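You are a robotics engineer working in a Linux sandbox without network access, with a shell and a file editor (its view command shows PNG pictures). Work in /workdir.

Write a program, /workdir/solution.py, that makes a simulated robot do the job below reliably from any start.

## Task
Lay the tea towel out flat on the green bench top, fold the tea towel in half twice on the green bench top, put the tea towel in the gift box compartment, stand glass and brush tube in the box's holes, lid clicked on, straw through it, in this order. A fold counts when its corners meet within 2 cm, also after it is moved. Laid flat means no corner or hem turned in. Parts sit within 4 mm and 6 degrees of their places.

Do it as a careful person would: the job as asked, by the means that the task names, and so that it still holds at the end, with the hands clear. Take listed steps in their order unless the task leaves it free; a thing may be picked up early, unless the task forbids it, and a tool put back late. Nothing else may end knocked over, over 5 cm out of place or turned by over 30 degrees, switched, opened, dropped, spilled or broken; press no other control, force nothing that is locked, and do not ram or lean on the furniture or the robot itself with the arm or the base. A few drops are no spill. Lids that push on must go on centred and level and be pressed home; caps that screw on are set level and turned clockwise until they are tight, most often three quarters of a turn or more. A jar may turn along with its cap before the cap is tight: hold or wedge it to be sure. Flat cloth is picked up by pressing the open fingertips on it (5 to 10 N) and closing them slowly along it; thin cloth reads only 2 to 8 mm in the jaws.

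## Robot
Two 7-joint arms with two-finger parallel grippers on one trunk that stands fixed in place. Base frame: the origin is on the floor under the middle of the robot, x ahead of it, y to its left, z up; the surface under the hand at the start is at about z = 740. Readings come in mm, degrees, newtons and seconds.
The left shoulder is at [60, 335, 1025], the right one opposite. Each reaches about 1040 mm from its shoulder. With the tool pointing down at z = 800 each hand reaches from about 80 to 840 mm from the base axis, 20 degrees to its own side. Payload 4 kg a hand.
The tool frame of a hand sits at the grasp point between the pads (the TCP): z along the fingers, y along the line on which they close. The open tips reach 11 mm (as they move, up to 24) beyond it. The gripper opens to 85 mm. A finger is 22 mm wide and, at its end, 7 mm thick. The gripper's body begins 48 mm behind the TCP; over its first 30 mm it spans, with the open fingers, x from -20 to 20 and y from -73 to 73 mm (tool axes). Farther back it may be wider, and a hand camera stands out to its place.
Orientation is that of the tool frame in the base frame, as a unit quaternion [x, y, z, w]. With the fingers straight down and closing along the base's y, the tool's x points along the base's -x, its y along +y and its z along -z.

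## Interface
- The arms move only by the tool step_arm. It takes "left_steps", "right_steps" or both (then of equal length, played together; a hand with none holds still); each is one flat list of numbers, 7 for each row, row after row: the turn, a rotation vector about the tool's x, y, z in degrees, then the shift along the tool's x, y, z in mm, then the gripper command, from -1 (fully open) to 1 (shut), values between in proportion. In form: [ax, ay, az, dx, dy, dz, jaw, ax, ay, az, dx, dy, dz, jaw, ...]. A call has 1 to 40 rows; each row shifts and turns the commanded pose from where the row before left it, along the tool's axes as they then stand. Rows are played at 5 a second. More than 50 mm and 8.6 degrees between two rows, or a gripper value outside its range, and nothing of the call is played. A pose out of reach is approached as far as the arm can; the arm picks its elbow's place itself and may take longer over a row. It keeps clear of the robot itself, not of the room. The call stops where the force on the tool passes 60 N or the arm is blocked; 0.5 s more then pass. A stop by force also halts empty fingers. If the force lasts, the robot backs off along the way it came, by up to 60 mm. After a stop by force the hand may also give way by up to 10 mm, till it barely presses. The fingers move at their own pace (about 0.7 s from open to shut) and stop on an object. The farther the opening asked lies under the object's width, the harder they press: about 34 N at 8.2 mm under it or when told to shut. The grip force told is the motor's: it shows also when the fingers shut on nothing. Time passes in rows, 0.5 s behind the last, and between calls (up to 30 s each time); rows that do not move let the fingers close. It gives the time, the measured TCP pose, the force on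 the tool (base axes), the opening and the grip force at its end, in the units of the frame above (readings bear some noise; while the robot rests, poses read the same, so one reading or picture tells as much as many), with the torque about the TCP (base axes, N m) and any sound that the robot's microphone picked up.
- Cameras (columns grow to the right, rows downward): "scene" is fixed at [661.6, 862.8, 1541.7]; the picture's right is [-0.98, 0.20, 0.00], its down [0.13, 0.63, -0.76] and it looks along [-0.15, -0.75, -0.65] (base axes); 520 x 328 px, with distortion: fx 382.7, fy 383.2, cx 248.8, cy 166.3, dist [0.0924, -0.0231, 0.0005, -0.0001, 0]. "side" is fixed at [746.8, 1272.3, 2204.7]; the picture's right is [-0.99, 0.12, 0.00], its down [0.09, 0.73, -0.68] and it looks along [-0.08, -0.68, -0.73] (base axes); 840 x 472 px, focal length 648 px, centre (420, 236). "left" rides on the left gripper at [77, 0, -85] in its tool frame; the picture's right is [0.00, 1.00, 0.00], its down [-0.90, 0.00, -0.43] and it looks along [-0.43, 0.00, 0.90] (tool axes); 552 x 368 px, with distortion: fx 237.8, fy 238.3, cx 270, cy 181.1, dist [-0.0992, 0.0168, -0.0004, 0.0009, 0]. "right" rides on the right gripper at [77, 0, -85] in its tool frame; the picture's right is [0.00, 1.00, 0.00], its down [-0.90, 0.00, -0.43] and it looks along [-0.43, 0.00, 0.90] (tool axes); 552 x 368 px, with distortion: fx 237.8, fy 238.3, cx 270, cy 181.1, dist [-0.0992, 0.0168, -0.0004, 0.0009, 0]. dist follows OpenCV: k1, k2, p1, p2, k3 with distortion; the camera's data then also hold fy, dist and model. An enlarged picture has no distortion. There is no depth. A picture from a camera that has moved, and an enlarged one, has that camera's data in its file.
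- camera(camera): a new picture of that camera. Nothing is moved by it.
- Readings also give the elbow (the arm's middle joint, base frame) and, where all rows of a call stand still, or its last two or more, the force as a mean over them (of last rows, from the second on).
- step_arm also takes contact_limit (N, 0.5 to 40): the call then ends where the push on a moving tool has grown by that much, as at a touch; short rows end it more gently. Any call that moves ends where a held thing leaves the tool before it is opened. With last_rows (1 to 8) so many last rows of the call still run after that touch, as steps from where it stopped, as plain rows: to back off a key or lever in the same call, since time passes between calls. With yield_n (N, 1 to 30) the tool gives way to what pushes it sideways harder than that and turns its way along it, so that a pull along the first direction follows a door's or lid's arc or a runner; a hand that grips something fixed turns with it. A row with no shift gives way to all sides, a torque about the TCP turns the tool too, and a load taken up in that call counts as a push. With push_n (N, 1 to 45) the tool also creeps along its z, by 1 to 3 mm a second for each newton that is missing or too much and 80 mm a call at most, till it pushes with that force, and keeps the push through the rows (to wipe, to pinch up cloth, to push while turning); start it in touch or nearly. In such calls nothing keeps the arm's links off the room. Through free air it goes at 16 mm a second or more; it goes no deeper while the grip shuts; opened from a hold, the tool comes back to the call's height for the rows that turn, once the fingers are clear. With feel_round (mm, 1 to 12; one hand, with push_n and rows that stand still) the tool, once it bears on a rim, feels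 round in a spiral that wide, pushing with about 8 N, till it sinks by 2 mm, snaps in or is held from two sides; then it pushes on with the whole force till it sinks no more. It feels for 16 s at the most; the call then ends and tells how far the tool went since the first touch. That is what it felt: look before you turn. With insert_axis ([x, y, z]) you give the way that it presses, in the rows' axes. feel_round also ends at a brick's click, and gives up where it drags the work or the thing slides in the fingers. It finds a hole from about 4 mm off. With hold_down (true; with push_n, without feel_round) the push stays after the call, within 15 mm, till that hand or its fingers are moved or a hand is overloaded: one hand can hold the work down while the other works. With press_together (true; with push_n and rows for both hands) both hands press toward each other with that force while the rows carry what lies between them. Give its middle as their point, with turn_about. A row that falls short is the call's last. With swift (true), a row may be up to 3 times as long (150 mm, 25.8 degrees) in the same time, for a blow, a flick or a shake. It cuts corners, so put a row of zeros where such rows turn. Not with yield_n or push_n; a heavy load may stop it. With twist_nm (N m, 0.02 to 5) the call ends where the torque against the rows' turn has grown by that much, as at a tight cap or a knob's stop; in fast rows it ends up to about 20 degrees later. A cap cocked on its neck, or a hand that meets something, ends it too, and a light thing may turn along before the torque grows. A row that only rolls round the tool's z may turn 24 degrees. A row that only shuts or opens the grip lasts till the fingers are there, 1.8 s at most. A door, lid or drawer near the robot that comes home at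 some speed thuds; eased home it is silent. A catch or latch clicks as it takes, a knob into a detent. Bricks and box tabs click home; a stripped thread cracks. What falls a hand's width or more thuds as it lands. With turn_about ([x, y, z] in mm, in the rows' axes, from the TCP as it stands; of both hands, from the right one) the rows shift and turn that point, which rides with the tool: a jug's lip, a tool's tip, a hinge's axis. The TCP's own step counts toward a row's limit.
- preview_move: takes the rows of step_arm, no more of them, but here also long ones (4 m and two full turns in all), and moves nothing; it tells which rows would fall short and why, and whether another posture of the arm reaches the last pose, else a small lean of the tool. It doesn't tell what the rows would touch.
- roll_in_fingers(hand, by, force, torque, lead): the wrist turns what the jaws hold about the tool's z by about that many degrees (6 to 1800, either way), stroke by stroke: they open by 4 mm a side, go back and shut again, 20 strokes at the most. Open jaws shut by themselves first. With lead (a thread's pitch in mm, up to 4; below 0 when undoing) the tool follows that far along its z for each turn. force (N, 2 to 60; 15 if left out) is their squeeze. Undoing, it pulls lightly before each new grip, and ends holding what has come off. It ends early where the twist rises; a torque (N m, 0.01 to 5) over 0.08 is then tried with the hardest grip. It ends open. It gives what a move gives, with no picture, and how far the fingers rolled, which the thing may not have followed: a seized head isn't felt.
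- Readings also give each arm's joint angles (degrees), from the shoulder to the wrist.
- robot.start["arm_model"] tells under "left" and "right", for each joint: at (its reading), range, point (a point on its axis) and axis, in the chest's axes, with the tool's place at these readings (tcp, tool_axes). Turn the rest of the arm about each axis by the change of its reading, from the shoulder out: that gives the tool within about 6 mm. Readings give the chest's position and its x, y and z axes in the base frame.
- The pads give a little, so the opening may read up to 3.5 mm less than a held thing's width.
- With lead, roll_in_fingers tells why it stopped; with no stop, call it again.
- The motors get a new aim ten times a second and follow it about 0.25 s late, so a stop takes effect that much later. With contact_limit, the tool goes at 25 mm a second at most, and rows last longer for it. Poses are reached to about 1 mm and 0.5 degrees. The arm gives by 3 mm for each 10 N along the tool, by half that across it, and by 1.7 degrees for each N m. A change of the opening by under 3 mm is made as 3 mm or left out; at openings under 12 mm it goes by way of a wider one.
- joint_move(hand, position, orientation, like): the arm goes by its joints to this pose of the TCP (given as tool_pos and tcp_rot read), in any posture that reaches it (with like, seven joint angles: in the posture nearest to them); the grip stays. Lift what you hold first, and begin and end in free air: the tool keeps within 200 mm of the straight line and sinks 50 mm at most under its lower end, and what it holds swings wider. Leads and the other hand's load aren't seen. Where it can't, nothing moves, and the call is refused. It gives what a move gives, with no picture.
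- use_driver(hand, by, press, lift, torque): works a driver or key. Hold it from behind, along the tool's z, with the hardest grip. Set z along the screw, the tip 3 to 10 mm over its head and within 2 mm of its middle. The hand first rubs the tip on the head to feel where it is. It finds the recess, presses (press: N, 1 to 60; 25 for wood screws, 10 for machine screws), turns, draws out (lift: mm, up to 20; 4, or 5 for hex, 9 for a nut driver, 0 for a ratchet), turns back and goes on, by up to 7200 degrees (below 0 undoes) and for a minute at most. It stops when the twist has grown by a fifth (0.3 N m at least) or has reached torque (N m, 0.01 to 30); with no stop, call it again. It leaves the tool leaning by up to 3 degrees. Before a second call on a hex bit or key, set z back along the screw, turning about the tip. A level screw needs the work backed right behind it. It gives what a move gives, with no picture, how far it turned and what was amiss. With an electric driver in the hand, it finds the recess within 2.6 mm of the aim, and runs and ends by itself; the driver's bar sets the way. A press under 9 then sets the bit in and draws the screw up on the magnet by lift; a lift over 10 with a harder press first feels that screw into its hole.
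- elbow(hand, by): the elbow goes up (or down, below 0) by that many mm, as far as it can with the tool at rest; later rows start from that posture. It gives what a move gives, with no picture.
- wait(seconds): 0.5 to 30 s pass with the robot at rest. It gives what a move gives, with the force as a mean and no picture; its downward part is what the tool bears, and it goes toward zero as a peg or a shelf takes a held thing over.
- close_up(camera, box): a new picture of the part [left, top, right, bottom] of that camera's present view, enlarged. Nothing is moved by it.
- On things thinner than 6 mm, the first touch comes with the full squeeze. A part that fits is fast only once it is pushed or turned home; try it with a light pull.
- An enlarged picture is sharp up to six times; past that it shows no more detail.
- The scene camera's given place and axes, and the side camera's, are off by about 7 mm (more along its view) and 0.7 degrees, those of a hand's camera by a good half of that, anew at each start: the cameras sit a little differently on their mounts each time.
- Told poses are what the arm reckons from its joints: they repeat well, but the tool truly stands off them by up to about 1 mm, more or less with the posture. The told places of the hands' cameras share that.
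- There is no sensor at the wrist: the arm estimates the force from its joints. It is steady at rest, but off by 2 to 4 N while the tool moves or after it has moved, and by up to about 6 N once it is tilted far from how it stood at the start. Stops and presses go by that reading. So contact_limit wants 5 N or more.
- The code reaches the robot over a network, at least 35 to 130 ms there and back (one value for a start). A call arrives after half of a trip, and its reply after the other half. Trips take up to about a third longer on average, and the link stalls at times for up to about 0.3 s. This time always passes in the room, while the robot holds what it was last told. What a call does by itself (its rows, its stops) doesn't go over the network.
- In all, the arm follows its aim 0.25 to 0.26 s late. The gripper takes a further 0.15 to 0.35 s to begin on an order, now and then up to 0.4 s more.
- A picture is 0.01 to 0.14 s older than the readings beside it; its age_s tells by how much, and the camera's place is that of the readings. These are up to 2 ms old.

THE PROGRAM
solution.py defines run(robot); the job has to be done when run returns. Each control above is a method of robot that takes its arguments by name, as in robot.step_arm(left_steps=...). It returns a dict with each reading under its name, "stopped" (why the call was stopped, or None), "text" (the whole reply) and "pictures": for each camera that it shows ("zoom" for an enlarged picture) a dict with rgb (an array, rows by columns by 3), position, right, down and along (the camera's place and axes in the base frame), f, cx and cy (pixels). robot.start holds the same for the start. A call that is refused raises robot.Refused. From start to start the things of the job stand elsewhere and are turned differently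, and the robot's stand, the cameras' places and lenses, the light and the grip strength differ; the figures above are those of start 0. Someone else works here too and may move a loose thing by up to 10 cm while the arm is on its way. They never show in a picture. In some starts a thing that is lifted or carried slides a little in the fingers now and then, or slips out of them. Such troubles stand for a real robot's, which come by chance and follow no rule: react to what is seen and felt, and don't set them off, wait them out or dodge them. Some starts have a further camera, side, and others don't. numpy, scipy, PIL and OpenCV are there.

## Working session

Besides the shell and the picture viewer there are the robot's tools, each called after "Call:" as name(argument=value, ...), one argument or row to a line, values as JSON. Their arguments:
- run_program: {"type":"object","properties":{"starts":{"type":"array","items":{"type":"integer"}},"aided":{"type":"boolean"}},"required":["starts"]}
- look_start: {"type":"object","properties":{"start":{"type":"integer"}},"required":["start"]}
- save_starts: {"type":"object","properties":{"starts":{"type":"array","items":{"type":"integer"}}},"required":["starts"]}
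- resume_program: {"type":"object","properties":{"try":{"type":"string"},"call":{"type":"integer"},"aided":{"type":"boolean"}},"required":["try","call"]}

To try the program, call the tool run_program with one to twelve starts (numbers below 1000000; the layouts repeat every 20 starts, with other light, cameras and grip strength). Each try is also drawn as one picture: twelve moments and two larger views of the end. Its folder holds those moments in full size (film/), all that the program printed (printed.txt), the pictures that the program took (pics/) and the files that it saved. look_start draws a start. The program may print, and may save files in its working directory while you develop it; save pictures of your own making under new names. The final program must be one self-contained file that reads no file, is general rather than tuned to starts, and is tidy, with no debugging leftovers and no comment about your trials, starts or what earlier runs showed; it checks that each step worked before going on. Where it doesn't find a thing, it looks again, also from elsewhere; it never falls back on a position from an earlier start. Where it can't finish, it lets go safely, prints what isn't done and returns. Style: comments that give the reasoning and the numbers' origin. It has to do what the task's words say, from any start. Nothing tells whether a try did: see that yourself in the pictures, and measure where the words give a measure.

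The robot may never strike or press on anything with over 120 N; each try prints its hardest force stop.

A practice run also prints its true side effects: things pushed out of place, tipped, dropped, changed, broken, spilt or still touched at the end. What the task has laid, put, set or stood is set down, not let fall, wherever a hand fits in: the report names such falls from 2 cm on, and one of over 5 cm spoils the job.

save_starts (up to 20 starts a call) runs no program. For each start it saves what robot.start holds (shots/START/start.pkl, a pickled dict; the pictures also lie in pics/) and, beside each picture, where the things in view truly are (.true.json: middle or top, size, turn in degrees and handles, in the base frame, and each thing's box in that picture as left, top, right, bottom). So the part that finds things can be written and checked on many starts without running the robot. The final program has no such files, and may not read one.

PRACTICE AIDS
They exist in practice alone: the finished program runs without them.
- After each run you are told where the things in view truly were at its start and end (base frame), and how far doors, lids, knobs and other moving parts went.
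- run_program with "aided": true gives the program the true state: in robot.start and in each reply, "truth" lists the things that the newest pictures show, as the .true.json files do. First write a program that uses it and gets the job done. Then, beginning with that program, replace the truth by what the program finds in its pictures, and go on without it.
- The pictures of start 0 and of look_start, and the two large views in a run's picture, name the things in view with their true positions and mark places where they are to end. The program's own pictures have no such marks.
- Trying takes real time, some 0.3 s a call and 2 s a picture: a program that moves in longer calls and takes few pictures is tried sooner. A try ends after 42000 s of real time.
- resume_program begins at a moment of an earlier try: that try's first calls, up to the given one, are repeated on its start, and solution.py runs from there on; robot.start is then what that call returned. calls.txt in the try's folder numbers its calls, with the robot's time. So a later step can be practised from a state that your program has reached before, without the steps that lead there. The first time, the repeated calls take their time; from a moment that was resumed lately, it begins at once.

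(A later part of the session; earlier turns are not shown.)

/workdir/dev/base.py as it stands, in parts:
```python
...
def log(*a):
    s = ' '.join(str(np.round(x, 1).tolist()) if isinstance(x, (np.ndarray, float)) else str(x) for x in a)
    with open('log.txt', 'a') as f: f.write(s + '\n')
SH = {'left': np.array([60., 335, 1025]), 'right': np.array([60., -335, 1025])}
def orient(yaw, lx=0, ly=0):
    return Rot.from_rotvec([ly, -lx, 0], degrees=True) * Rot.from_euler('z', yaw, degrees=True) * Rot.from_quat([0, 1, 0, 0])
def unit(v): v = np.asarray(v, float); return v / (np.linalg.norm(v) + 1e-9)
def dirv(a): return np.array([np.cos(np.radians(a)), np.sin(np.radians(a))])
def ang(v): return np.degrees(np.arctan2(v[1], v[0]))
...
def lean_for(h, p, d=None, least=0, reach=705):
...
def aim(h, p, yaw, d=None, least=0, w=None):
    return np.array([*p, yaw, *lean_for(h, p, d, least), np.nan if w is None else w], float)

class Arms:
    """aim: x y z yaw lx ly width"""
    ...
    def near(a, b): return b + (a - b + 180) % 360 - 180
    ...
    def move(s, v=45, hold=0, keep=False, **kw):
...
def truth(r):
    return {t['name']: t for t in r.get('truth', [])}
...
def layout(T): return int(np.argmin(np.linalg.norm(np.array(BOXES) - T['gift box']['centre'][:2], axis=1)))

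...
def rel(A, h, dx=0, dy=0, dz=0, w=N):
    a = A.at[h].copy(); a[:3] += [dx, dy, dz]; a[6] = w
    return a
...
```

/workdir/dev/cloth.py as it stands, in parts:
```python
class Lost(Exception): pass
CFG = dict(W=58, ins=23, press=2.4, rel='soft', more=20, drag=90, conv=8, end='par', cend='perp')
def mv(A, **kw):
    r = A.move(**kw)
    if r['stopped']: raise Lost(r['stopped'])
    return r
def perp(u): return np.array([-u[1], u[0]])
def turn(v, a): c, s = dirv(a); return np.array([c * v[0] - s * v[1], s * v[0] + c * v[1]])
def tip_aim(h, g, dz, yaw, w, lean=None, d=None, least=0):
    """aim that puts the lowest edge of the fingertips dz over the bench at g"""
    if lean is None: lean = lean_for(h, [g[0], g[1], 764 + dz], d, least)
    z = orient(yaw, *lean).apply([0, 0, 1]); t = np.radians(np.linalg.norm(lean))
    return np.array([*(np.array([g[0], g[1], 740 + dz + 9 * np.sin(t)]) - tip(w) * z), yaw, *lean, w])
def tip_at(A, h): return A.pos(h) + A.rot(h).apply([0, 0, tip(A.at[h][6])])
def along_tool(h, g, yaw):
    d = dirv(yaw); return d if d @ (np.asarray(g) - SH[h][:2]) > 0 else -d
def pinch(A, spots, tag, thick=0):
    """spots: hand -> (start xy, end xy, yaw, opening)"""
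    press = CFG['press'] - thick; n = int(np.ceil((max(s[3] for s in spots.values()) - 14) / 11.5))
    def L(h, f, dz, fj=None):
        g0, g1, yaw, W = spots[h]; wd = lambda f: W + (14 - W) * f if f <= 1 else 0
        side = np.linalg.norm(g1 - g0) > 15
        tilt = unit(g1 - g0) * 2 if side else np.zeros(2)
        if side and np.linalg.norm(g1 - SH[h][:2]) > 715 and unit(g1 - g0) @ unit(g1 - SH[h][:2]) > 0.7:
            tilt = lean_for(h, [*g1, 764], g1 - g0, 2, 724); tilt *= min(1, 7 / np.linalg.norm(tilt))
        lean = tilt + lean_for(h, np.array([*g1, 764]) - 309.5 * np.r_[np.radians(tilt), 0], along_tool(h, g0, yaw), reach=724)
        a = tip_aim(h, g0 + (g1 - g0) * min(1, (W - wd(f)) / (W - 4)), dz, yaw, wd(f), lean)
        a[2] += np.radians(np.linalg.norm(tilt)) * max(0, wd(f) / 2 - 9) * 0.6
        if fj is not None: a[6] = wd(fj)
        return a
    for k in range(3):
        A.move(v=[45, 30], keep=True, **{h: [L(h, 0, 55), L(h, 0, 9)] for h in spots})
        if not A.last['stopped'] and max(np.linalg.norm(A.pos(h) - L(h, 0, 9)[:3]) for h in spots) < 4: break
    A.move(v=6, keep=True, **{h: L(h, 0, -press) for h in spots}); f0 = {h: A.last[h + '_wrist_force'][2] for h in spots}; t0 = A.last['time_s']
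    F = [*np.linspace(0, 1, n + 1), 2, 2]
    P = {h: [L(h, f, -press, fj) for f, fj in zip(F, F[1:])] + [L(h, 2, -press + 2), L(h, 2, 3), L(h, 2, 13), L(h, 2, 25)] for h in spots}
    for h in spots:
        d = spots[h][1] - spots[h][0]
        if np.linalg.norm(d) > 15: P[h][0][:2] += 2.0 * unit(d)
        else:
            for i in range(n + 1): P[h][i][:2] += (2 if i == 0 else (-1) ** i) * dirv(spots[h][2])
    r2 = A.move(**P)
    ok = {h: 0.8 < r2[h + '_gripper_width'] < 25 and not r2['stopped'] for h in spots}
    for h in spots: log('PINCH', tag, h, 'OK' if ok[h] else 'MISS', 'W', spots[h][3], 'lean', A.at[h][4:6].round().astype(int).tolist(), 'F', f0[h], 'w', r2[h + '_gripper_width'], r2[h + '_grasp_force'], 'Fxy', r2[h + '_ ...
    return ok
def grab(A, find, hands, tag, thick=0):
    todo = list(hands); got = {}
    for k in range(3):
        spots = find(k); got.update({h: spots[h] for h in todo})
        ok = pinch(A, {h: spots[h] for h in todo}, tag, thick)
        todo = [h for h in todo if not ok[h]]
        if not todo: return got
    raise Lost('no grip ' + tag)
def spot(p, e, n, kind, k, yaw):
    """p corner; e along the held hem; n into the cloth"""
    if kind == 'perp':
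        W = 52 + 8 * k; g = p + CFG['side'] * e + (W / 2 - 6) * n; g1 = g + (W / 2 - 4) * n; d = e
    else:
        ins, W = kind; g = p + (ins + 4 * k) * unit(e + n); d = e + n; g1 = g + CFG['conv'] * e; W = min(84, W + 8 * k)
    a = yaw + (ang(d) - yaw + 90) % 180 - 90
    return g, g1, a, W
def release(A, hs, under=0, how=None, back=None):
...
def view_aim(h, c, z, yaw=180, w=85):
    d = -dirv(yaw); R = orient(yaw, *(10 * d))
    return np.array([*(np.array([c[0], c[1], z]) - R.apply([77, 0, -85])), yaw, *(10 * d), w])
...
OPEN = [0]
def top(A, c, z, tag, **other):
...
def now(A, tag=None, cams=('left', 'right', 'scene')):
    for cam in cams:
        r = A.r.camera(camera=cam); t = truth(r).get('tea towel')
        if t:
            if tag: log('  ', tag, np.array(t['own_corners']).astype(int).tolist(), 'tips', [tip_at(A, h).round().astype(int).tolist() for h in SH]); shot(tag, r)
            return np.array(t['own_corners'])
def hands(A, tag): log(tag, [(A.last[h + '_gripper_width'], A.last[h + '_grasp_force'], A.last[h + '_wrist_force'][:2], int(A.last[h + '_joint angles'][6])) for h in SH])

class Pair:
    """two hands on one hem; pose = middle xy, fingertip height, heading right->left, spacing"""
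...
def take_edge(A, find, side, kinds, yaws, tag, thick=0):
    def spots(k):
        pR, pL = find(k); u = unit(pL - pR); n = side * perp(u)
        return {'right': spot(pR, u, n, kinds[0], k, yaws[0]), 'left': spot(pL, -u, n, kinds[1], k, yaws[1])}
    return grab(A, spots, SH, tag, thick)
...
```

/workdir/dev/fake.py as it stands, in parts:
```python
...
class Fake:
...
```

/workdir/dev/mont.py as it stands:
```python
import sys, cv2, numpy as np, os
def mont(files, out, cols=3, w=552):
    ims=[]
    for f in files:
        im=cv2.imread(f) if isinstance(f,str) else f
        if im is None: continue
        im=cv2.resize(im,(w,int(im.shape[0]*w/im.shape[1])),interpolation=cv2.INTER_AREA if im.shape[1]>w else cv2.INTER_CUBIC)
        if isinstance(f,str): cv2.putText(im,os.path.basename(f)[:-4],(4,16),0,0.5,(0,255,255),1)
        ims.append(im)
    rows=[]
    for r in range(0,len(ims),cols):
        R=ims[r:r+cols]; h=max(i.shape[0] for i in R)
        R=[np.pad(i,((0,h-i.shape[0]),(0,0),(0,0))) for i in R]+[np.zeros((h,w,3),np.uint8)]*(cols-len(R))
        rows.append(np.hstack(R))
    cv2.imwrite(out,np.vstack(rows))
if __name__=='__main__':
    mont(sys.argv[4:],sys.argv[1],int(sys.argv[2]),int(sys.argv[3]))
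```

View /workdir/v/m.png

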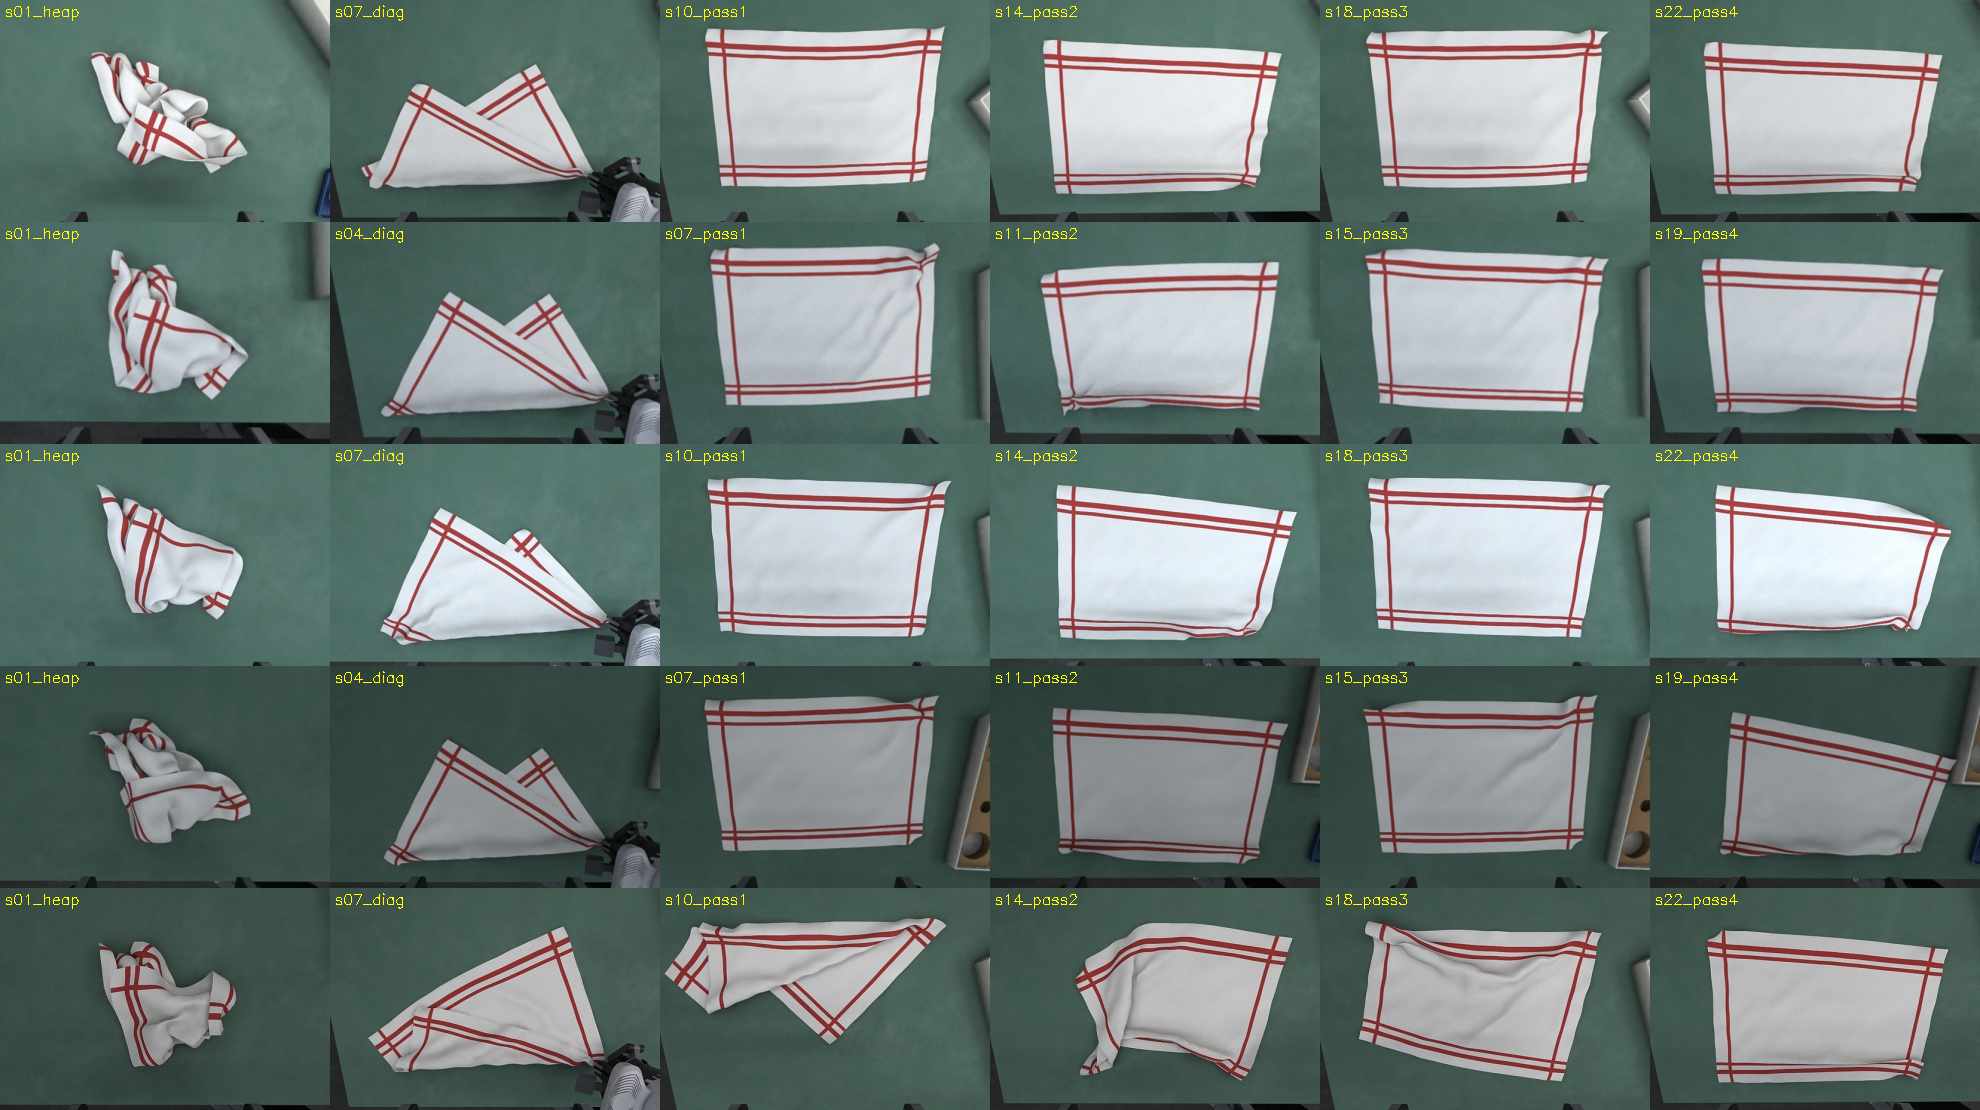

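```bash
cd /workdir; python3 dev/mont.py v/m.png 6 330 $(for i in 0 1 6 7 8 9 10; do ls runs/010_start$i/s*_heap.jpg runs/010_start$i/s*_diag.jpg runs/010_start$i/s*_pass1.jpg | sort; done); for i in 0 1 2 3 4 5 6 7 8 9 10 11; do grep -A1 "^pass1" runs/010_start$i/log.txt | tail -1; done
```

```text
   towel [[765, 232, 762], [480, 219, 742], [490, 648, 741], [758, 610, 742]] open 0.9 top 765.0 sides [285, 429, 270, 378] diag 499 479
   towel [[463, 647, 741], [751, 623, 745], [739, 204, 745], [463, 214, 741]] open 0.96 top 758.0 sides [289, 419, 276, 433] diag 521 500
   towel [[756, 350, 753], [477, 346, 741], [463, 781, 744], [753, 760, 756]] open 0.99 top 756.0 sides [279, 435, 291, 410] diag 521 497
   towel [[464, 735, 741], [755, 720, 741], [751, 345, 778], [490, 301, 741]] open 0.94 top 778.0 sides [291, 376, 267, 434] diag 485 495
   towel [[788, 278, 751], [504, 290, 741], [513, 723, 741], [797, 701, 746]] open 0.98 top 756.0 sides [284, 433, 284, 423] diag 523 504
   towel [[464, 656, 741], [752, 650, 744], [758, 233, 756], [501, 240, 741]] open 0.96 top 759.0 sides [288, 417, 257, 417] diag 515 480
   towel [[488, 748, 741], [762, 722, 741], [753, 297, 742], [469, 319, 741]] open 0.98 top 755.0 sides [275, 425, 284, 429] diag 523 498
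   towel [[754, 203, 745], [466, 204, 744], [464, 638, 742], [756, 619, 752]] open 0.98 top 753.0 sides [288, 434, 292, 416] diag 522 506
   towel [[476, 698, 741], [756, 666, 745], [742, 246, 749], [462, 264, 741]] open 0.97 top 754.0 sides [281, 420, 280, 434] diag 524 498
   towel [[472, 715, 741], [756, 678, 742], [758, 286, 748], [469, 282, 741]] open 0.92 top 759.0 sides [286, 392, 289, 433] diag 515 489
   towel [[464, 644, 741], [753, 618, 741], [734, 197, 752], [464, 211, 741]] open 0.95 top 757.0 sides [290, 421, 270, 433] diag 522 499
   towel [[737, 305, 751], [528, 508, 746], [664, 823, 741], [742, 726, 758]] open 0.53 top 767.0 sides [291, 343, 125, 421] diag 523 305
```

View /workdir/v/m.png

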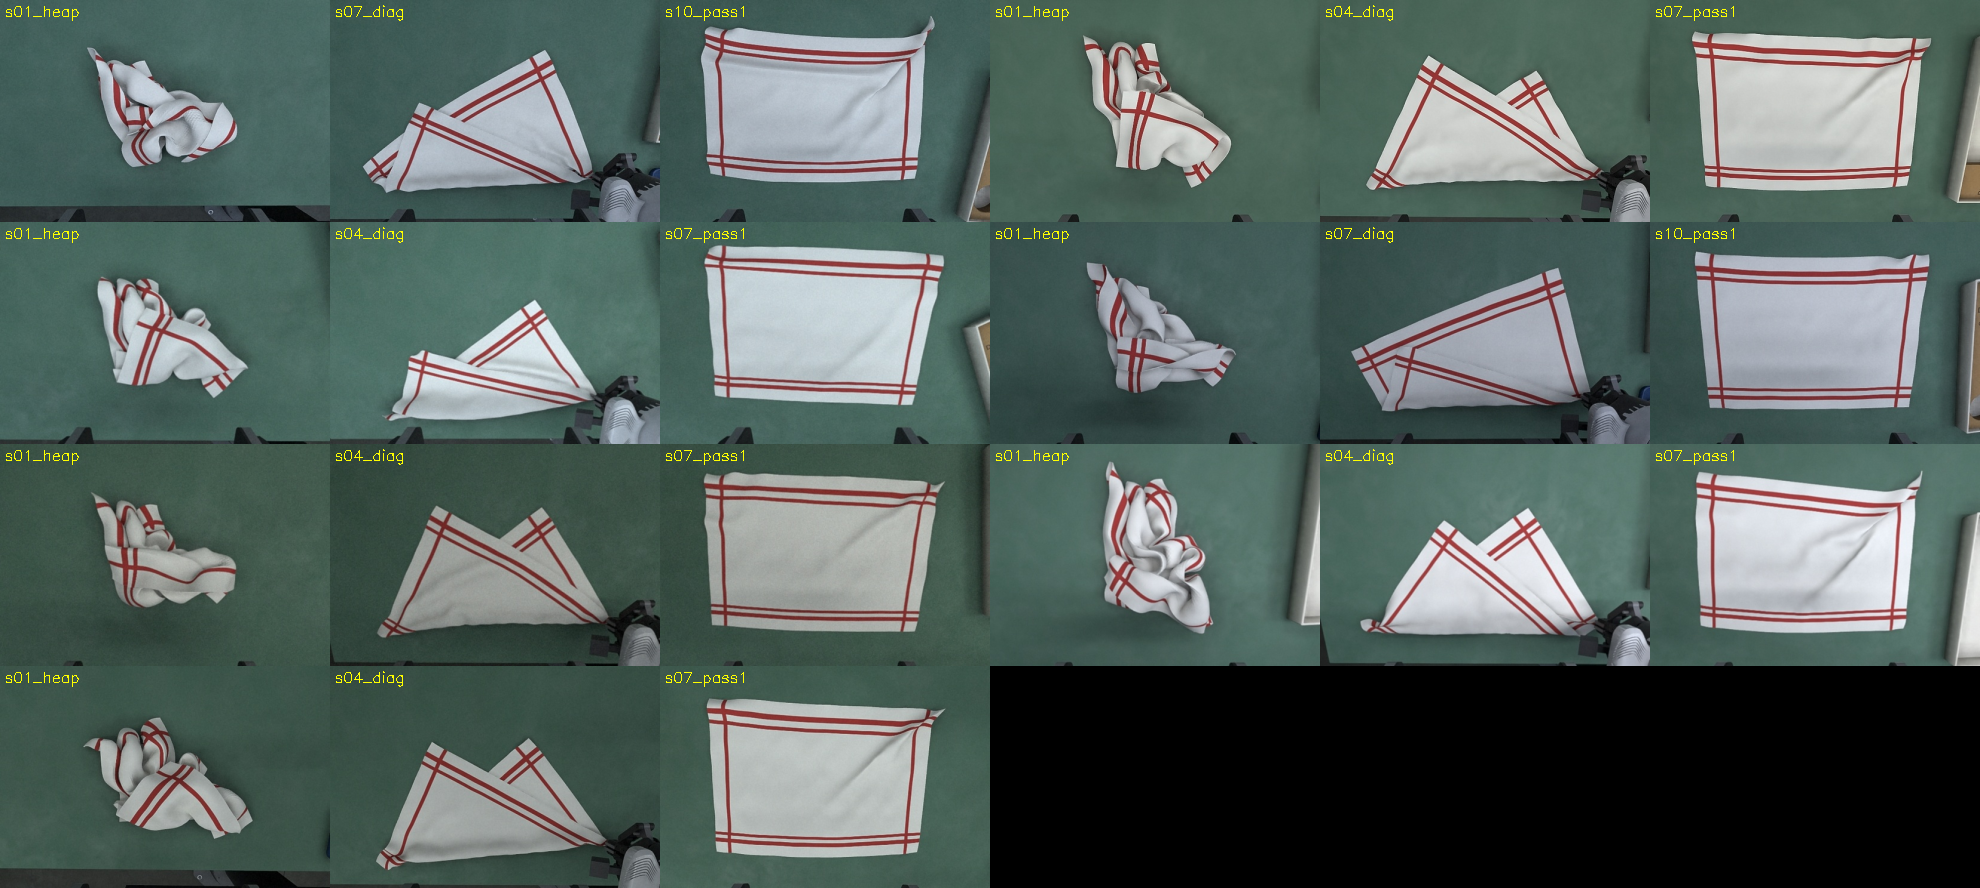

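```bash
cd /workdir
python3 - <<'E'
s=open('dev/cloth.py').read()
s=s.replace("def pinch(A, spots, tag, thick=0):","def pinch(A, spots, tag, thick=0, rise=0):")
s=s.replace("tilt = unit(g1 - g0) * 2 if side else np.zeros(2)","tilt = unit(g1 - g0) * (2 + np.degrees(rise / W)) if side else np.zeros(2)")
s=s.replace("a[2] += np.radians(np.linalg.norm(tilt)) * max(0, wd(f) / 2 - 9) * 0.6","a[2] += np.radians(np.linalg.norm(tilt)) * max(0, wd(f) / 2 - 9) * 0.6 if not rise else rise * (1 - 0.5 * wd(f) / W) - 0.8")
s=s.replace("def grab(A, find, hands, tag, thick=0):","def grab(A, find, hands, tag, thick=0, rise=0):").replace("for h in todo}, tag, thick)","for h in todo}, tag, thick, rise)")
s=s.replace("ok = {h: 0.8 < r2[h + '_gripper_width'] < 25 and not r2['stopped'] for h in spots}","""if r2['stopped'] and 'left the tool' in r2['stopped']: r2 = A.move(**{h: [L(h, 2, 3), L(h, 2, 13), L(h, 2, 25)] for h in spots})
    ok = {h: 0.8 < r2[h + '_gripper_width'] < 25 for h in spots}""")
open('dev/cloth.py','w').write(s)
E
cat > dev/exp8.py <<'E'
def run(robot):
    try: work(robot)
    except Lost as e: log('LOST', e)
    except Exception:
        import traceback; log('LOST crash', traceback.format_exc())
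MATE = {0: 3, 3: 0, 1: 2, 2: 1}
class Hold:
    """hands on one line; pose = middle xy, fingertip height, heading of the line, spacing, tilt toward its left"""
    def __init__(s, A, hs, b=None):
        s.A = A; s.hs = list(hs); T = {h: tip_at(A, h) for h in hs}; m = np.mean(list(T.values()), 0); D = 0
        if len(s.hs) == 2: d = (T['left'] - T['right'])[:2]; b = ang(d); D = np.linalg.norm(d)
        s.pose = np.array([*m[:2], m[2] - 740, b, D, 0]); s.off = {h: A.at[h][3] - b for h in hs}; s.least = {h: 0 for h in hs}
    def aims(s, p, w=0, up=0):
        out = {}
        for h in s.hs:
            sg = 1 if h == 'left' else -1; g = p[:2] + sg * p[4] / 2 * dirv(p[3]); lean = p[5] * perp(dirv(p[3]))
            if p[4]: lean = lean - sg * dirv(p[3]) * np.clip((190 - p[4]) / 4.5, 0, 20)
            lean = lean + lean_for(h, np.array([*g, 764 + p[2]]) - 309.5 * np.r_[np.sin(np.radians(lean)), np.cos(np.radians(np.linalg.norm(lean))) * -1 + 1], g - SH[h][:2], s.least[h] * (p[2] > 120))
            a = tip_aim(h, g, p[2], p[3] + s.off[h], w, lean); a[:3] -= up * orient(*a[3:6]).apply([0, 0, 1]); out[h] = a
        return out
    def go(s, poses, v=45, hold=0):
        P = {h: [] for h in s.hs}
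        for p, vv in zip(poses, v if np.ndim(v) else [v] * len(poses)):
            p = np.where(np.isnan(p), s.pose, p); d = p - s.pose
            n = int(np.ceil(max(1e-6, (np.linalg.norm(d[:3]) + abs(np.radians(d[3])) * p[4] / 2 + abs(d[4]) / 2) / vv, abs(d[3]) / 7, abs(d[5]) / 7)))
            for i in range(1, n + 1):
                for h, a in s.aims(s.pose + d * i / n).items(): P[h].append(a)
            s.pose = p
        return mv(s.A, v=49, hold=hold, **P)
    def let_go(s):
        seq = [(0, 0, 26), (26, 2, 26), (26, 6, 26), (26, 20, 26), (26, 45, 26), (26, 85, 26)]
        P = {h: [] for h in s.hs}
        for w, up, wj in seq:
            for h, a in s.aims(s.pose, w, up).items(): a[6] = wj; P[h].append(a)
        s.A.move(**P)
        s.A.move(**{h: rel(s.A, h, dz=50) for h in s.hs})
def lay(A, P, end, b, sg, free, tag, floor=0, rim=False):
    """drag the hanging cloth down so that the grip ends at end, travelling to the left (sg=1) or right of heading b"""
    t = sg * perp(dirv(b)); T = -sg * CFG['tilt']; D = P.pose[4] - 2 * (P.pose[4] > 0)
    at = lambda back, z, tilt: [*(end - back * t), z + floor, b, D, tilt]
    if rim:
        P.go([[N, N, free + 85, N, D, 0], at(rim + 35, free + 80, 0), at(rim + 35, free + 15, 0)], v=36, hold=3); now(A, tag + '_hang'); hands(A, 'hang')
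        P.go([at(rim - 25, free + 10, 0), at(free * .55, free * .55, T * .5), at(25, 30, T), at(0, 13, T)], v=22)
    else:
        P.go([[N, N, free + 35, N, D, 0], at(free + CFG['more'], free + 30, 0)], v=36, hold=3); now(A, tag + '_hang'); hands(A, 'hang')
        P.go([at(free + CFG['more'] - 60, free - 25, 0), at(free * .5, free * .45, T * .5), at(20, 24, T), at(0, 12, T)], v=22)
    now(A, tag + '_laid'); P.let_go()
def report(tag, c, pairs, b):
    log(tag, 'gaps along/across crease', [turn((c[i] - c[j])[:2], -b).round().astype(int).tolist() for i, j in pairs], 'max', int(max(np.linalg.norm(c[i] - c[j]) for i, j in pairs)))
def near_yaw(a, y): return y + (a - y + 90) % 180 - 90
ALL = [(0, 1), (0, 2), (0, 3), (1, 2), (1, 3), (2, 3)]
def folds(A, c, y0, T, ref):
    V = CFG['V']; away = aim('right', [400, y0 - 200, 1000], -135, w=85)
    o = np.argsort(c[:, 0]); nr, fr = [s[np.argsort(c[s, 1])] for s in (o[:2], o[2:])]
    Lx, Ly = (435, 290) if V == 3 else (290, 435); tr = nr if ref == 'near' else fr
    u = unit((c[tr[1]] - c[tr[0]])[:2]); b = ang(u); m = c[tr, :2].mean(0) + perp(u) * Lx / 2 * (-1 if ref == 'near' else 1)
    log('middle', m, 'mean', c.mean(0))
    g = {'right': m - (Ly / 2 - 22) * u, 'left': m + (Ly / 2 - 22) * u}; W = CFG['W1']
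    grab(A, lambda k: {h: (g[h], g[h], near_yaw(b, -90 if h == 'right' else 270), W + 8 * k) for h in SH}, SH, 'f1'); now(A, 'f1_held')
    P = Hold(A, SH); free = Lx / 2 - W / 2
    if V == 1: b = 90; end = np.array([XE + 110., y0 + 217]); sg = 1
    else: b = 10; end = np.array([XE + 40 + Ly / 2, y0 + 45 + Ly * .09]); sg = -1
    lay(A, P, end, b, sg, free, 'f1'); t = sg * perp(dirv(b)); m = end - t * (free - W / 2) / 2
    c = top(A, m + [30, 0], 1130, 'fold1', right=away); report('FOLD1', c, [(nr[0], fr[0]), (nr[1], fr[1])], b)
    pR, pL = c[[nr[0], fr[0]], :2].mean(0), c[[nr[1], fr[1]], :2].mean(0); u = unit(pL - pR); t = sg * perp(u); hem = (pR + pL) / 2; wide = Lx / 2 - 6; W = CFG['W2']
    if V == 1:
        hs = ['left']; g = {'left': hem + t * wide * CFG['across']}; b0 = near_yaw(ang(t), 180); yaw = {'left': b0}; b = b0; sg = -1 if perp(dirv(b))[1] < 0 else 1
        end = np.array([XE + 190., y0 + 290])
    else:
        hs = SH; g = {'left': hem + 18 * t, 'right': hem + (wide - 18) * t}; b0 = None; yaw = {h: near_yaw(ang(t), -90 if h == 'right' else 270) for h in SH}; b = 90; sg = 1
        end = np.array([XE + 130., y0 + 30 + wide / 2])
    CFG['apart'] = np.clip((190 - wide + 36) / 4.5, 0, 20) * (V > 1)
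    grab(A, lambda k: {h: (g[h], g[h], yaw[h], W) for h in hs}, hs, 'f2', thick=CFG['th2']); now(A, 'f2_held')
    P = Hold(A, hs, b0); free = Ly / 2 - W / 2
    lay(A, P, end, b, sg, free, 'f2'); t = sg * perp(dirv(b)); m = end - t * (free - W / 2) / 2
    c = top(A, m + [20, 0], 1040, 'fold2', right=away); report('FOLD2', c, ALL, b)
    u = dirv(b); s = (c[:, :2].mean(0) - end) @ u
    crease = c[:, :2].mean(0) + t * (Ly / 2 - 8) - np.sign(s) * u * wide / 2; W = CFG['W3']
    K = T['gift box compartment']; C = np.array(K['top'][:2]); long = V < 3
    tb = dirv(K['yaw'] + 90 * long); tb = tb * np.sign(tb @ (([60, 335] if V == 1 else [60, 0]) - C)); dl = (ang(tb) - ang(t) + 180) % 360 - 180
    if V > 1 and not -10 < b + dl < 170: tb = -tb; dl = (ang(tb) - ang(t) + 180) % 360 - 180
    def sp(k):
        out = {}
        for h in hs:
            p = crease + (u * (wide / 2 - 20) * (1 if h == 'left' else -1) if V > 1 else 0); g0 = p - t * (W / 2 - 14)
            out[h] = (g0, g0 - t * (W / 2 - 4), near_yaw(b, {'right': -90, 'left': 270}[h] if V > 1 else 180 - dl / 2), W)
        return out
    grab(A, sp, hs, 'carry', rise=7); now(A, 'c_held')
    P = Hold(A, hs, b); free = Ly / 2 - (W - 14); room = 280 if long else 218; rim = free + (room - Ly / 2) / 2 + 5
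    lay(A, P, C + tb * (rim - room / 2), b + dl, sg, free, 'c', floor=8, rim=rim)
    c = top(A, C, 1060, 'box', right=aim('right', [400, -330, 1050], -135, w=85)); report('BOX', c, ALL, b + dl)
def is_flat(c):
    s = [np.linalg.norm(c[i] - c[(i + 1) % 4]) for i in range(4)]
    return OPEN[0] > 0.9 and min(s[0], s[2]) > 270 and min(s[1], s[3]) > 410
def curtain(A, y0, out, D, long=True):
    P = Hold(A, SH); y = y0 + (217 if long else 145); H = 262 if long else 407
    if out:
        P.least['right'] = 25
        P.go([[N, N, H * .5, N, N, 0], [XE + 70, y, H + 55, 90, D, 0], [XE - 35, y, H + 45, 90, D, 0], [XE - 35, y, H - 45, 90, D, 0]], v=38, hold=3); hands(A, 'curtain'); now(A, 'hang')
        P.go([[XE + 60, y, H - 60, 90, D, 0], [XE + H + 45, y, 16, 90, D, 0]], v=26)
    else:
        P.go([[N, N, 130, N, N, 0], [XE + 470, y, 325, 90, D, 0]], v=40, hold=4); hands(A, 'curtain'); now(A, 'hang')
        P.go([[XE + 450, y, 280, 90, D, 0], [XE + 70, y, 16, 90, D, 0]], v=26)
    hands(A, 'laid'); now(A, 'laid')
def work(robot):
    global XE
    A = Arms(robot); T = truth(robot.start); L = layout(T)
    V, k = {1: (3, 0), 7: (3, 1), 10: (3, 2), 5: (3, 3), 8: (2, 0), 9: (2, 1), 12: (2, 2), 14: (2, 3), 2: (1, 0), 3: (1, 1), 6: (1, 2), 13: (1, 3)}[L]
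    CFG.update(V=V, side=24, drop=10, tilt=[35, 35, 35, 15][k], more=70, W1=[46, 62][k % 2], W2=[84, 66][k // 2], th2=[1.5, 0][k % 2], across=[.5, .55, .45, .5][k], W3=[80, 62][(k + 1) // 2 % 2], r1=['press', 'press', 'soft', 'press'][k], apart=0)
    log('layout', L, CFG)
    ymax = lambda b: b['centre'][1] + b['size'][0] / 2 * abs(np.sin(np.radians(b['yaw']))) + b['size'][1] / 2 * abs(np.cos(np.radians(b['yaw'])))
    y0 = max(190, ymax(T['gift box']) + 55, ymax(T['narrow parts tray']) + 55); XE = xe = T['green bench top']['top'][0] - 400; log('y0', y0)
    m = np.array(T['tea towel']['centre'])
    c = top(A, m, 1100, 'heap', right=aim('right', [400, -20, 1050], -90, w=85))
    i0 = 0; p0 = np.array([xe + 130, y0 + 10]); p1 = np.array([xe + 490, min(y0 + 560, 800)]); a = ang(p1 - p0)
    def f(k):
        cc = now(A) if k else c
        d = unit((cc[i0] - m)[:2]); g = cc[i0, :2] - (22 + 5 * k) * d; return {'left': (g, g, A.near(ang(d) + 180, 170), 58 + 8 * k)}
    grab(A, f, ['left'], 'first')
    mv(A, left=[rel(A, 'left', dz=100), aim('left', [*p0, 1310], a + 180, least=30)], hold=3)
    mv(A, v=38, left=aim('left', [*p1, 790], a + 180), right=view_aim('right', np.minimum(p1 - 470 * dirv(a), [420, 300]), 1040, a - 180))
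    c = now(A, 'tip', ('right', 'left')); i2 = (i0 + 2) % 4; d02 = np.linalg.norm(c[i2] - c[i0]); log('LONG', d02)
    def f(k):
        cc = now(A) if k else c
        d = unit((cc[i2] - cc[i0])[:2]); g = cc[i2, :2] - (18 + 5 * k) * d; return {'right': (g, g, ang(d), 58 + 8 * k)}
    grab(A, f, ['right'], 'tip')
    P = Pair(A); D = min(472, P.pose[4] + 12); y = min(y0 + 20 + D / 2, 790 - D / 2)
    P.go([[N, N, 110, N, N], [xe + 430, y, 270, 90, D]], v=40, hold=2); hands(A, 'diag')
    P.go([[xe + 95, y, 16, 90, D]], v=32)
    release(A, ['left'], 0, 'soft')
    c = top(A, [xe + 210, y], 1170, 'diag'); i1 = MATE[i2]
    def f(k):
        cc = now(A) if k else c; e = unit((cc[i2] - cc[i1])[:2])
        return {'left': spot(cc[i1, :2], e, -perp(e), 'perp', k, 240)}
    got = grab(A, f, ['left'], 'third')
    curtain(A, y0, True, 435 - CFG['side'] - 30 - 3); release(A, SH, 0, CFG['r1'], back={'left': np.array([22., 0]), 'right': np.zeros(2)})
    away = aim('right', [xe + 150, y0 - 150, 1000], -135, w=85)
    c = top(A, [xe + 190, y0 + 217], 1170, 'pass1', right=away); ref = 'near'; log('FLAT1', is_flat(c))
    if V == 3:
        o = np.argsort(c[:, 1])[:2]; o = o[np.argsort(c[o, 0])]; o = np.argsort(c[:, 0])[:2]; o = o[np.argsort(c[o, 1])]
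        r = np.argsort(c[:, 1])[:2]; r = r[np.argsort(c[r, 0])]
        got = take_edge(A, lambda k: (c[r[0], :2], c[r[1], :2]), 1, ('perp', 'perp'), (-150, 150), 'short')
        P = Hold(A, SH); P.go([[N, P.pose[1] + 100, 230, N, N, 0], [XE + 200, y0 + 145, 460, 90, N, 0]], v=38)
        curtain(A, y0, True, P.pose[4] - 2, False); release(A, SH, 0, 'press', back={h: np.array([22., 0]) for h in SH})
        c = top(A, [xe + 280, y0 + 145], 1230, 'pass2', right=away); log('FLAT2', is_flat(c))
    elif not is_flat(c):
        o = np.argsort(c[:, 0])[:2]; o = o[np.argsort(c[o, 1])]
        got = take_edge(A, lambda k: (c[o[0], :2], c[o[1], :2]), -1, ('perp', 'perp'), (-90, 270), 'edge')
        curtain(A, y0, False, Pair(A).pose[4] - 1); release(A, SH, 0, 'press', back={h: got[h][0] - got[h][1] for h in SH})
        c = top(A, [xe + 200, y0 + 217], 1170, 'pass2', right=away); ref = 'far'; log('FLAT2', is_flat(c))
    folds(A, c, y0, T, ref)
E
python3 - <<'E'
s=open('/workdir/dev/cloth.py').read()
s=s.replace("        lean = tilt + lean_for(h, np.array([*g1, 764]) - 309.5 * np.r_[np.radians(tilt), 0], along_tool(h, g0, yaw), reach=724)","""        lean = tilt + lean_for(h, np.array([*g1, 764]) - 309.5 * np.r_[np.radians(tilt), 0], along_tool(h, g0, yaw), reach=724)
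        if CFG.get('apart'):
            o = unit(spots['left' if h == 'right' else 'right'][0] - g0) if len(spots) > 1 else np.zeros(2); lean = lean + o * max(0, CFG['apart'] - (lean - tilt) @ o)""")
open('/workdir/dev/cloth.py','w').write(s)
E
cat dev/base.py dev/cloth.py dev/exp8.py > solution.py
cat > dev/dry8.py <<'E'
import sys; sys.path.insert(0,'/workdir/dev')
from fake import *
import os; os.chdir('/tmp')
import solution as S_
f=Fake(int(sys.argv[1]))
S_.save=lambda n,r:r
f.seq=[]; last={}
def Y0():
    return float([l for l in open('log.txt') if l.startswith('y0')][0].split()[1])
def setc(tag):
    y0=Y0(); V=S_.CFG['V']; c=None; d=np.array([0,y0-230,0])
    if tag=='tip': c=np.array([[730, 800, 773], [353, 566, 741], [450, 370, 741], [303, 441, 741]])+d
    if tag=='diag': c=np.array([[289, 744, 754], [529, 599, 742], [310, 226, 756], [441, 415, 741]])+d
    if tag in('pass1','pass2'): c=np.array([[270, 665, 741], [560, 660, 742], [560, 230, 741], [270, 230, 747]])+d
    if tag=='pass2' and V==3: c=np.array([[270, 520, 741], [270, 230, 742], [705, 230, 741], [705, 520, 747]])+d
    if tag in('fold1','fold2'):
        end,b,sg,free=last['a']; u=S_.dirv(b); t=sg*S_.perp(u); hem=end-t*free; Lx,Ly=(435,290) if V==3 else (290,435)
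        c0=np.array(f.T['tea towel']['own_corners'])
        if tag=='fold1': c=np.array([[*(hem+u*Ly/2*np.sign(p[1]-c0[:,1].mean())),741] for p in c0])
        else: c=np.array([[*(hem+u*Lx/4),741]]*4)
    if c is not None: f.T['tea towel']['own_corners']=c.tolist()
    f.T['tea towel']['lies_open']=1 if len(sys.argv)<3 else .5
rt,rn,rl=S_.top,S_.now,S_.lay
f.st['pictures']={'zoom':{'rgb':None}}
S_.top=lambda A,c,z,tag,**o:(setc(tag),print(tag),rt(A,c,z,tag,**o))[2]
S_.now=lambda A,tag=None,*a:(setc(tag),rn(A,tag,*a))[1]
S_.lay=lambda A,P,end,b,sg,free,tag,**k:(last.update(a=(end,b,sg,free)),rl(A,P,end,b,sg,free,tag,**k))[1]
if os.path.exists('log.txt'): os.remove('log.txt')
S_.run(f); print(open('log.txt').read())
E
for a in 1 7 10 5 8 9 12 14 2 3 6 13; do echo == $a; python3 dev/dry8.py $a 2>&1 | grep -E "unreach|LOST|Error|File|Trace|^y0|^[a-z0-9]+$" | tr '\n' ';' | cut -c1-900; echo; done
```

```text
== 1
heap;diag;pass1;pass2;fold1;unreachable left [356. 414. 783.] 40.0 [ -72.   43.  -40.  145. -175.   13.  131.];unreachable left [346. 414. 777.] 44.0 [ -75.   45.  -40.  145. -175.   12.  134.];unreachable left [335. 415. 793.] 46.0 [ -80.   42.  -44.  145. -175.    6.  134.];unreachable left [298. 419. 846.] 46.0 [-109.   45.  -79.  145. -122.  -20.   78.];unreachable left [298. 419. 896.] 32.0 [-125.   27.  -90.  145. -175.  -18.  127.];fold2;unreachable left [315. 388. 912.] 12.0 [-127.   16. -107.  145. -171.  -19.  135.];box;y0 190;

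== 7
heap;diag;pass1;pass2;fold1;unreachable left [356. 414. 783.] 40.0 [ -72.   43.  -40.  145. -175.   13.  131.];unreachable left [346. 414. 777.] 44.0 [ -75.   45.  -40.  145. -175.   12.  134.];unreachable left [335. 415. 793.] 46.0 [ -80.   42.  -44.  145. -175.    6.  134.];unreachable left [298. 419. 846.] 46.0 [-109.   45.  -79.  145. -122.  -20.   78.];unreachable left [298. 419. 896.] 32.0 [-125.   27.  -90.  145. -175.  -18.  127.];fold2;unreachable left [315. 388. 912.] 12.0 [-127.   16. -107.  145. -171.  -19.  135.];box;y0 190;

== 10
heap;diag;pass1;pass2;fold1;unreachable left [356. 414. 783.] 40.0 [ -72.   43.  -40.  145. -175.   13.  131.];unreachable left [346. 414. 777.] 44.0 [ -75.   45.  -40.  145. -175.   12.  134.];unreachable left [335. 415. 793.] 46.0 [ -80.   42.  -44.  145. -175.    6.  134.];unreachable left [298. 419. 846.] 46.0 [-109.   45.  -79.  145. -122.  -20.   78.];unreachable left [298. 419. 896.] 32.0 [-125.   27.  -90.  145. -175.  -18.  127.];fold2;unreachable left [318. 388. 912.] 11.0 [-126.   15. -106.  145. -173.  -19.  136.];box;y0 190;

== 5
heap;diag;pass1;pass2;fold1;fold2;box;y0 216.0;

== 8
heap;diag;pass1;fold1;unreachable left [347. 397. 776.] 18.0 [ -89.   59.  -47.  145. -170.    9.  140.];unreachable left [336. 404. 791.] 18.0 [ -94.   56.  -50.  145. -175.    4.  145.];unreachable left [299. 424. 841.] 13.0 [-113.   50.  -65.  145. -161.  -12.  131.];unreachable left [299. 424. 891.] 4.0 [-124.   44.  -80.  145. -170.  -18.  131.];fold2;box;y0 240.0;

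== 9
heap;diag;pass1;fold1;unreachable left [347. 411. 776.] 12.0 [ -89.   57.  -43.  145. -150.   10.  122.];unreachable left [336. 417. 791.] 12.0 [ -96.   56.  -50.  145. -175.    4.  147.];unreachable left [299. 438. 841.] 7.0 [-114.   49.  -63.  145. -169.  -10.  141.];fold2;unreachable left [454. 135. 800.] 3.0 [  30.   39.    5.  145. -175.   43.   55.];unreachable left [416. 154. 850.] 19.0 [  24.   23.   -1.  145. -175.   23.   58.];unreachable left [416. 154. 900.] 8.0 [  23.   12.   -2.  145. -175.   15.   57.];box;y0 253.4;

== 12
heap;diag;pass1;fold1;unreachable left [357. 390. 782.] 18.0 [ -86.   57.  -48.  145. -171.   10.  138.];unreachable left [347. 390. 776.] 21.0 [ -88.   59.  -48.  145. -175.    9.  144.];unreachable left [336. 396. 791.] 21.0 [ -93.   56.  -50.  145. -175.    4.  145.];unreachable left [299. 417. 841.] 16.0 [-113.   51.  -66.  145. -155.  -13.  124.];unreachable left [299. 417. 891.] 7.0 [-123.   44.  -81.  145. -167.  -19.  127.];fold2;box;y0 232.5;

== 14
heap;diag;pass1;fold1;fold2;box;y0 258.0;

== 2
heap;diag;pass1;fold1;fold2;box;y0 340.3;

== 3
heap;diag;pass1;fold1;fold2;box;y0 301.8;

== 6
heap;diag;pass1;fold1;fold2;box;y0 293.4;

== 13
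heap;diag;pass1;fold1;fold2;box;y0 289.6;
```

```bash
cd /workdir; sed -i 's/end = np.array(\[XE + 130., y0 + 30 + wide \/ 2\])/end = np.array([XE + 250., y0 + 30 + wide \/ 2])/' dev/exp8.py; cat dev/base.py dev/cloth.py dev/exp8.py > solution.py
for a in 1 7 10 5 8 9 12 14 "2 x" "3 x" "8 x" "9 x"; do echo == $a; python3 dev/dry8.py $a 2>&1 | grep -E "unreach|LOST|Error|File|Trace|^y0|^[a-z0-9]+$" | tr '\n' ';' | cut -c1-900; echo; done
```

```text
== 1
heap;diag;pass1;pass2;fold1;unreachable left [418. 419. 846.] 6.0 [-76.  42. -65. 145. -48. -24. -12.];fold2;box;y0 190;

== 7
heap;diag;pass1;pass2;fold1;unreachable left [418. 419. 846.] 6.0 [-76.  41. -65. 145. -47. -24. -12.];fold2;box;y0 190;

== 10
heap;diag;pass1;pass2;fold1;unreachable left [418. 419. 846.] 6.0 [-76.  41. -64. 145. -47. -24. -13.];fold2;box;y0 190;

== 5
heap;diag;pass1;pass2;fold1;fold2;box;y0 216.0;

== 8
heap;diag;pass1;fold1;fold2;box;y0 240.0;

== 9
heap;diag;pass1;fold1;fold2;unreachable left [454. 135. 800.] 3.0 [  30.   39.    6.  145. -175.   43.   55.];unreachable left [416. 154. 850.] 19.0 [  24.   23.   -1.  145. -175.   23.   58.];unreachable left [416. 154. 900.] 8.0 [  23.   12.   -2.  145. -175.   15.   57.];box;y0 253.4;

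== 12
heap;diag;pass1;fold1;fold2;box;y0 232.5;

== 14
heap;diag;pass1;fold1;fold2;box;y0 258.0;

== 2 x
heap;diag;pass1;pass2;fold1;fold2;box;y0 340.3;

== 3 x
heap;diag;pass1;pass2;fold1;fold2;box;y0 301.8;

== 8 x
heap;diag;pass1;pass2;fold1;fold2;box;y0 240.0;

== 9 x
heap;diag;pass1;pass2;fold1;fold2;unreachable left [454. 135. 800.] 3.0 [  30.   39.    6.  145. -175.   43.   55.];unreachable left [416. 154. 850.] 19.0 [  24.   23.   -1.  145. -175.   23.   58.];unreachable left [416. 154. 900.] 9.0 [  23.   12.   -2.  145. -175.   15.   57.];box;y0 253.4;
```

```bash
cd /workdir; sed -i 's/XE + 250., y0 + 30/XE + 270., y0 + 30/' dev/exp8.py; cat dev/base.py dev/cloth.py dev/exp8.py > solution.py; python3 dev/dry8.py 1 2>&1 | grep -cE "unreach|LOST"
```

```text
0
```

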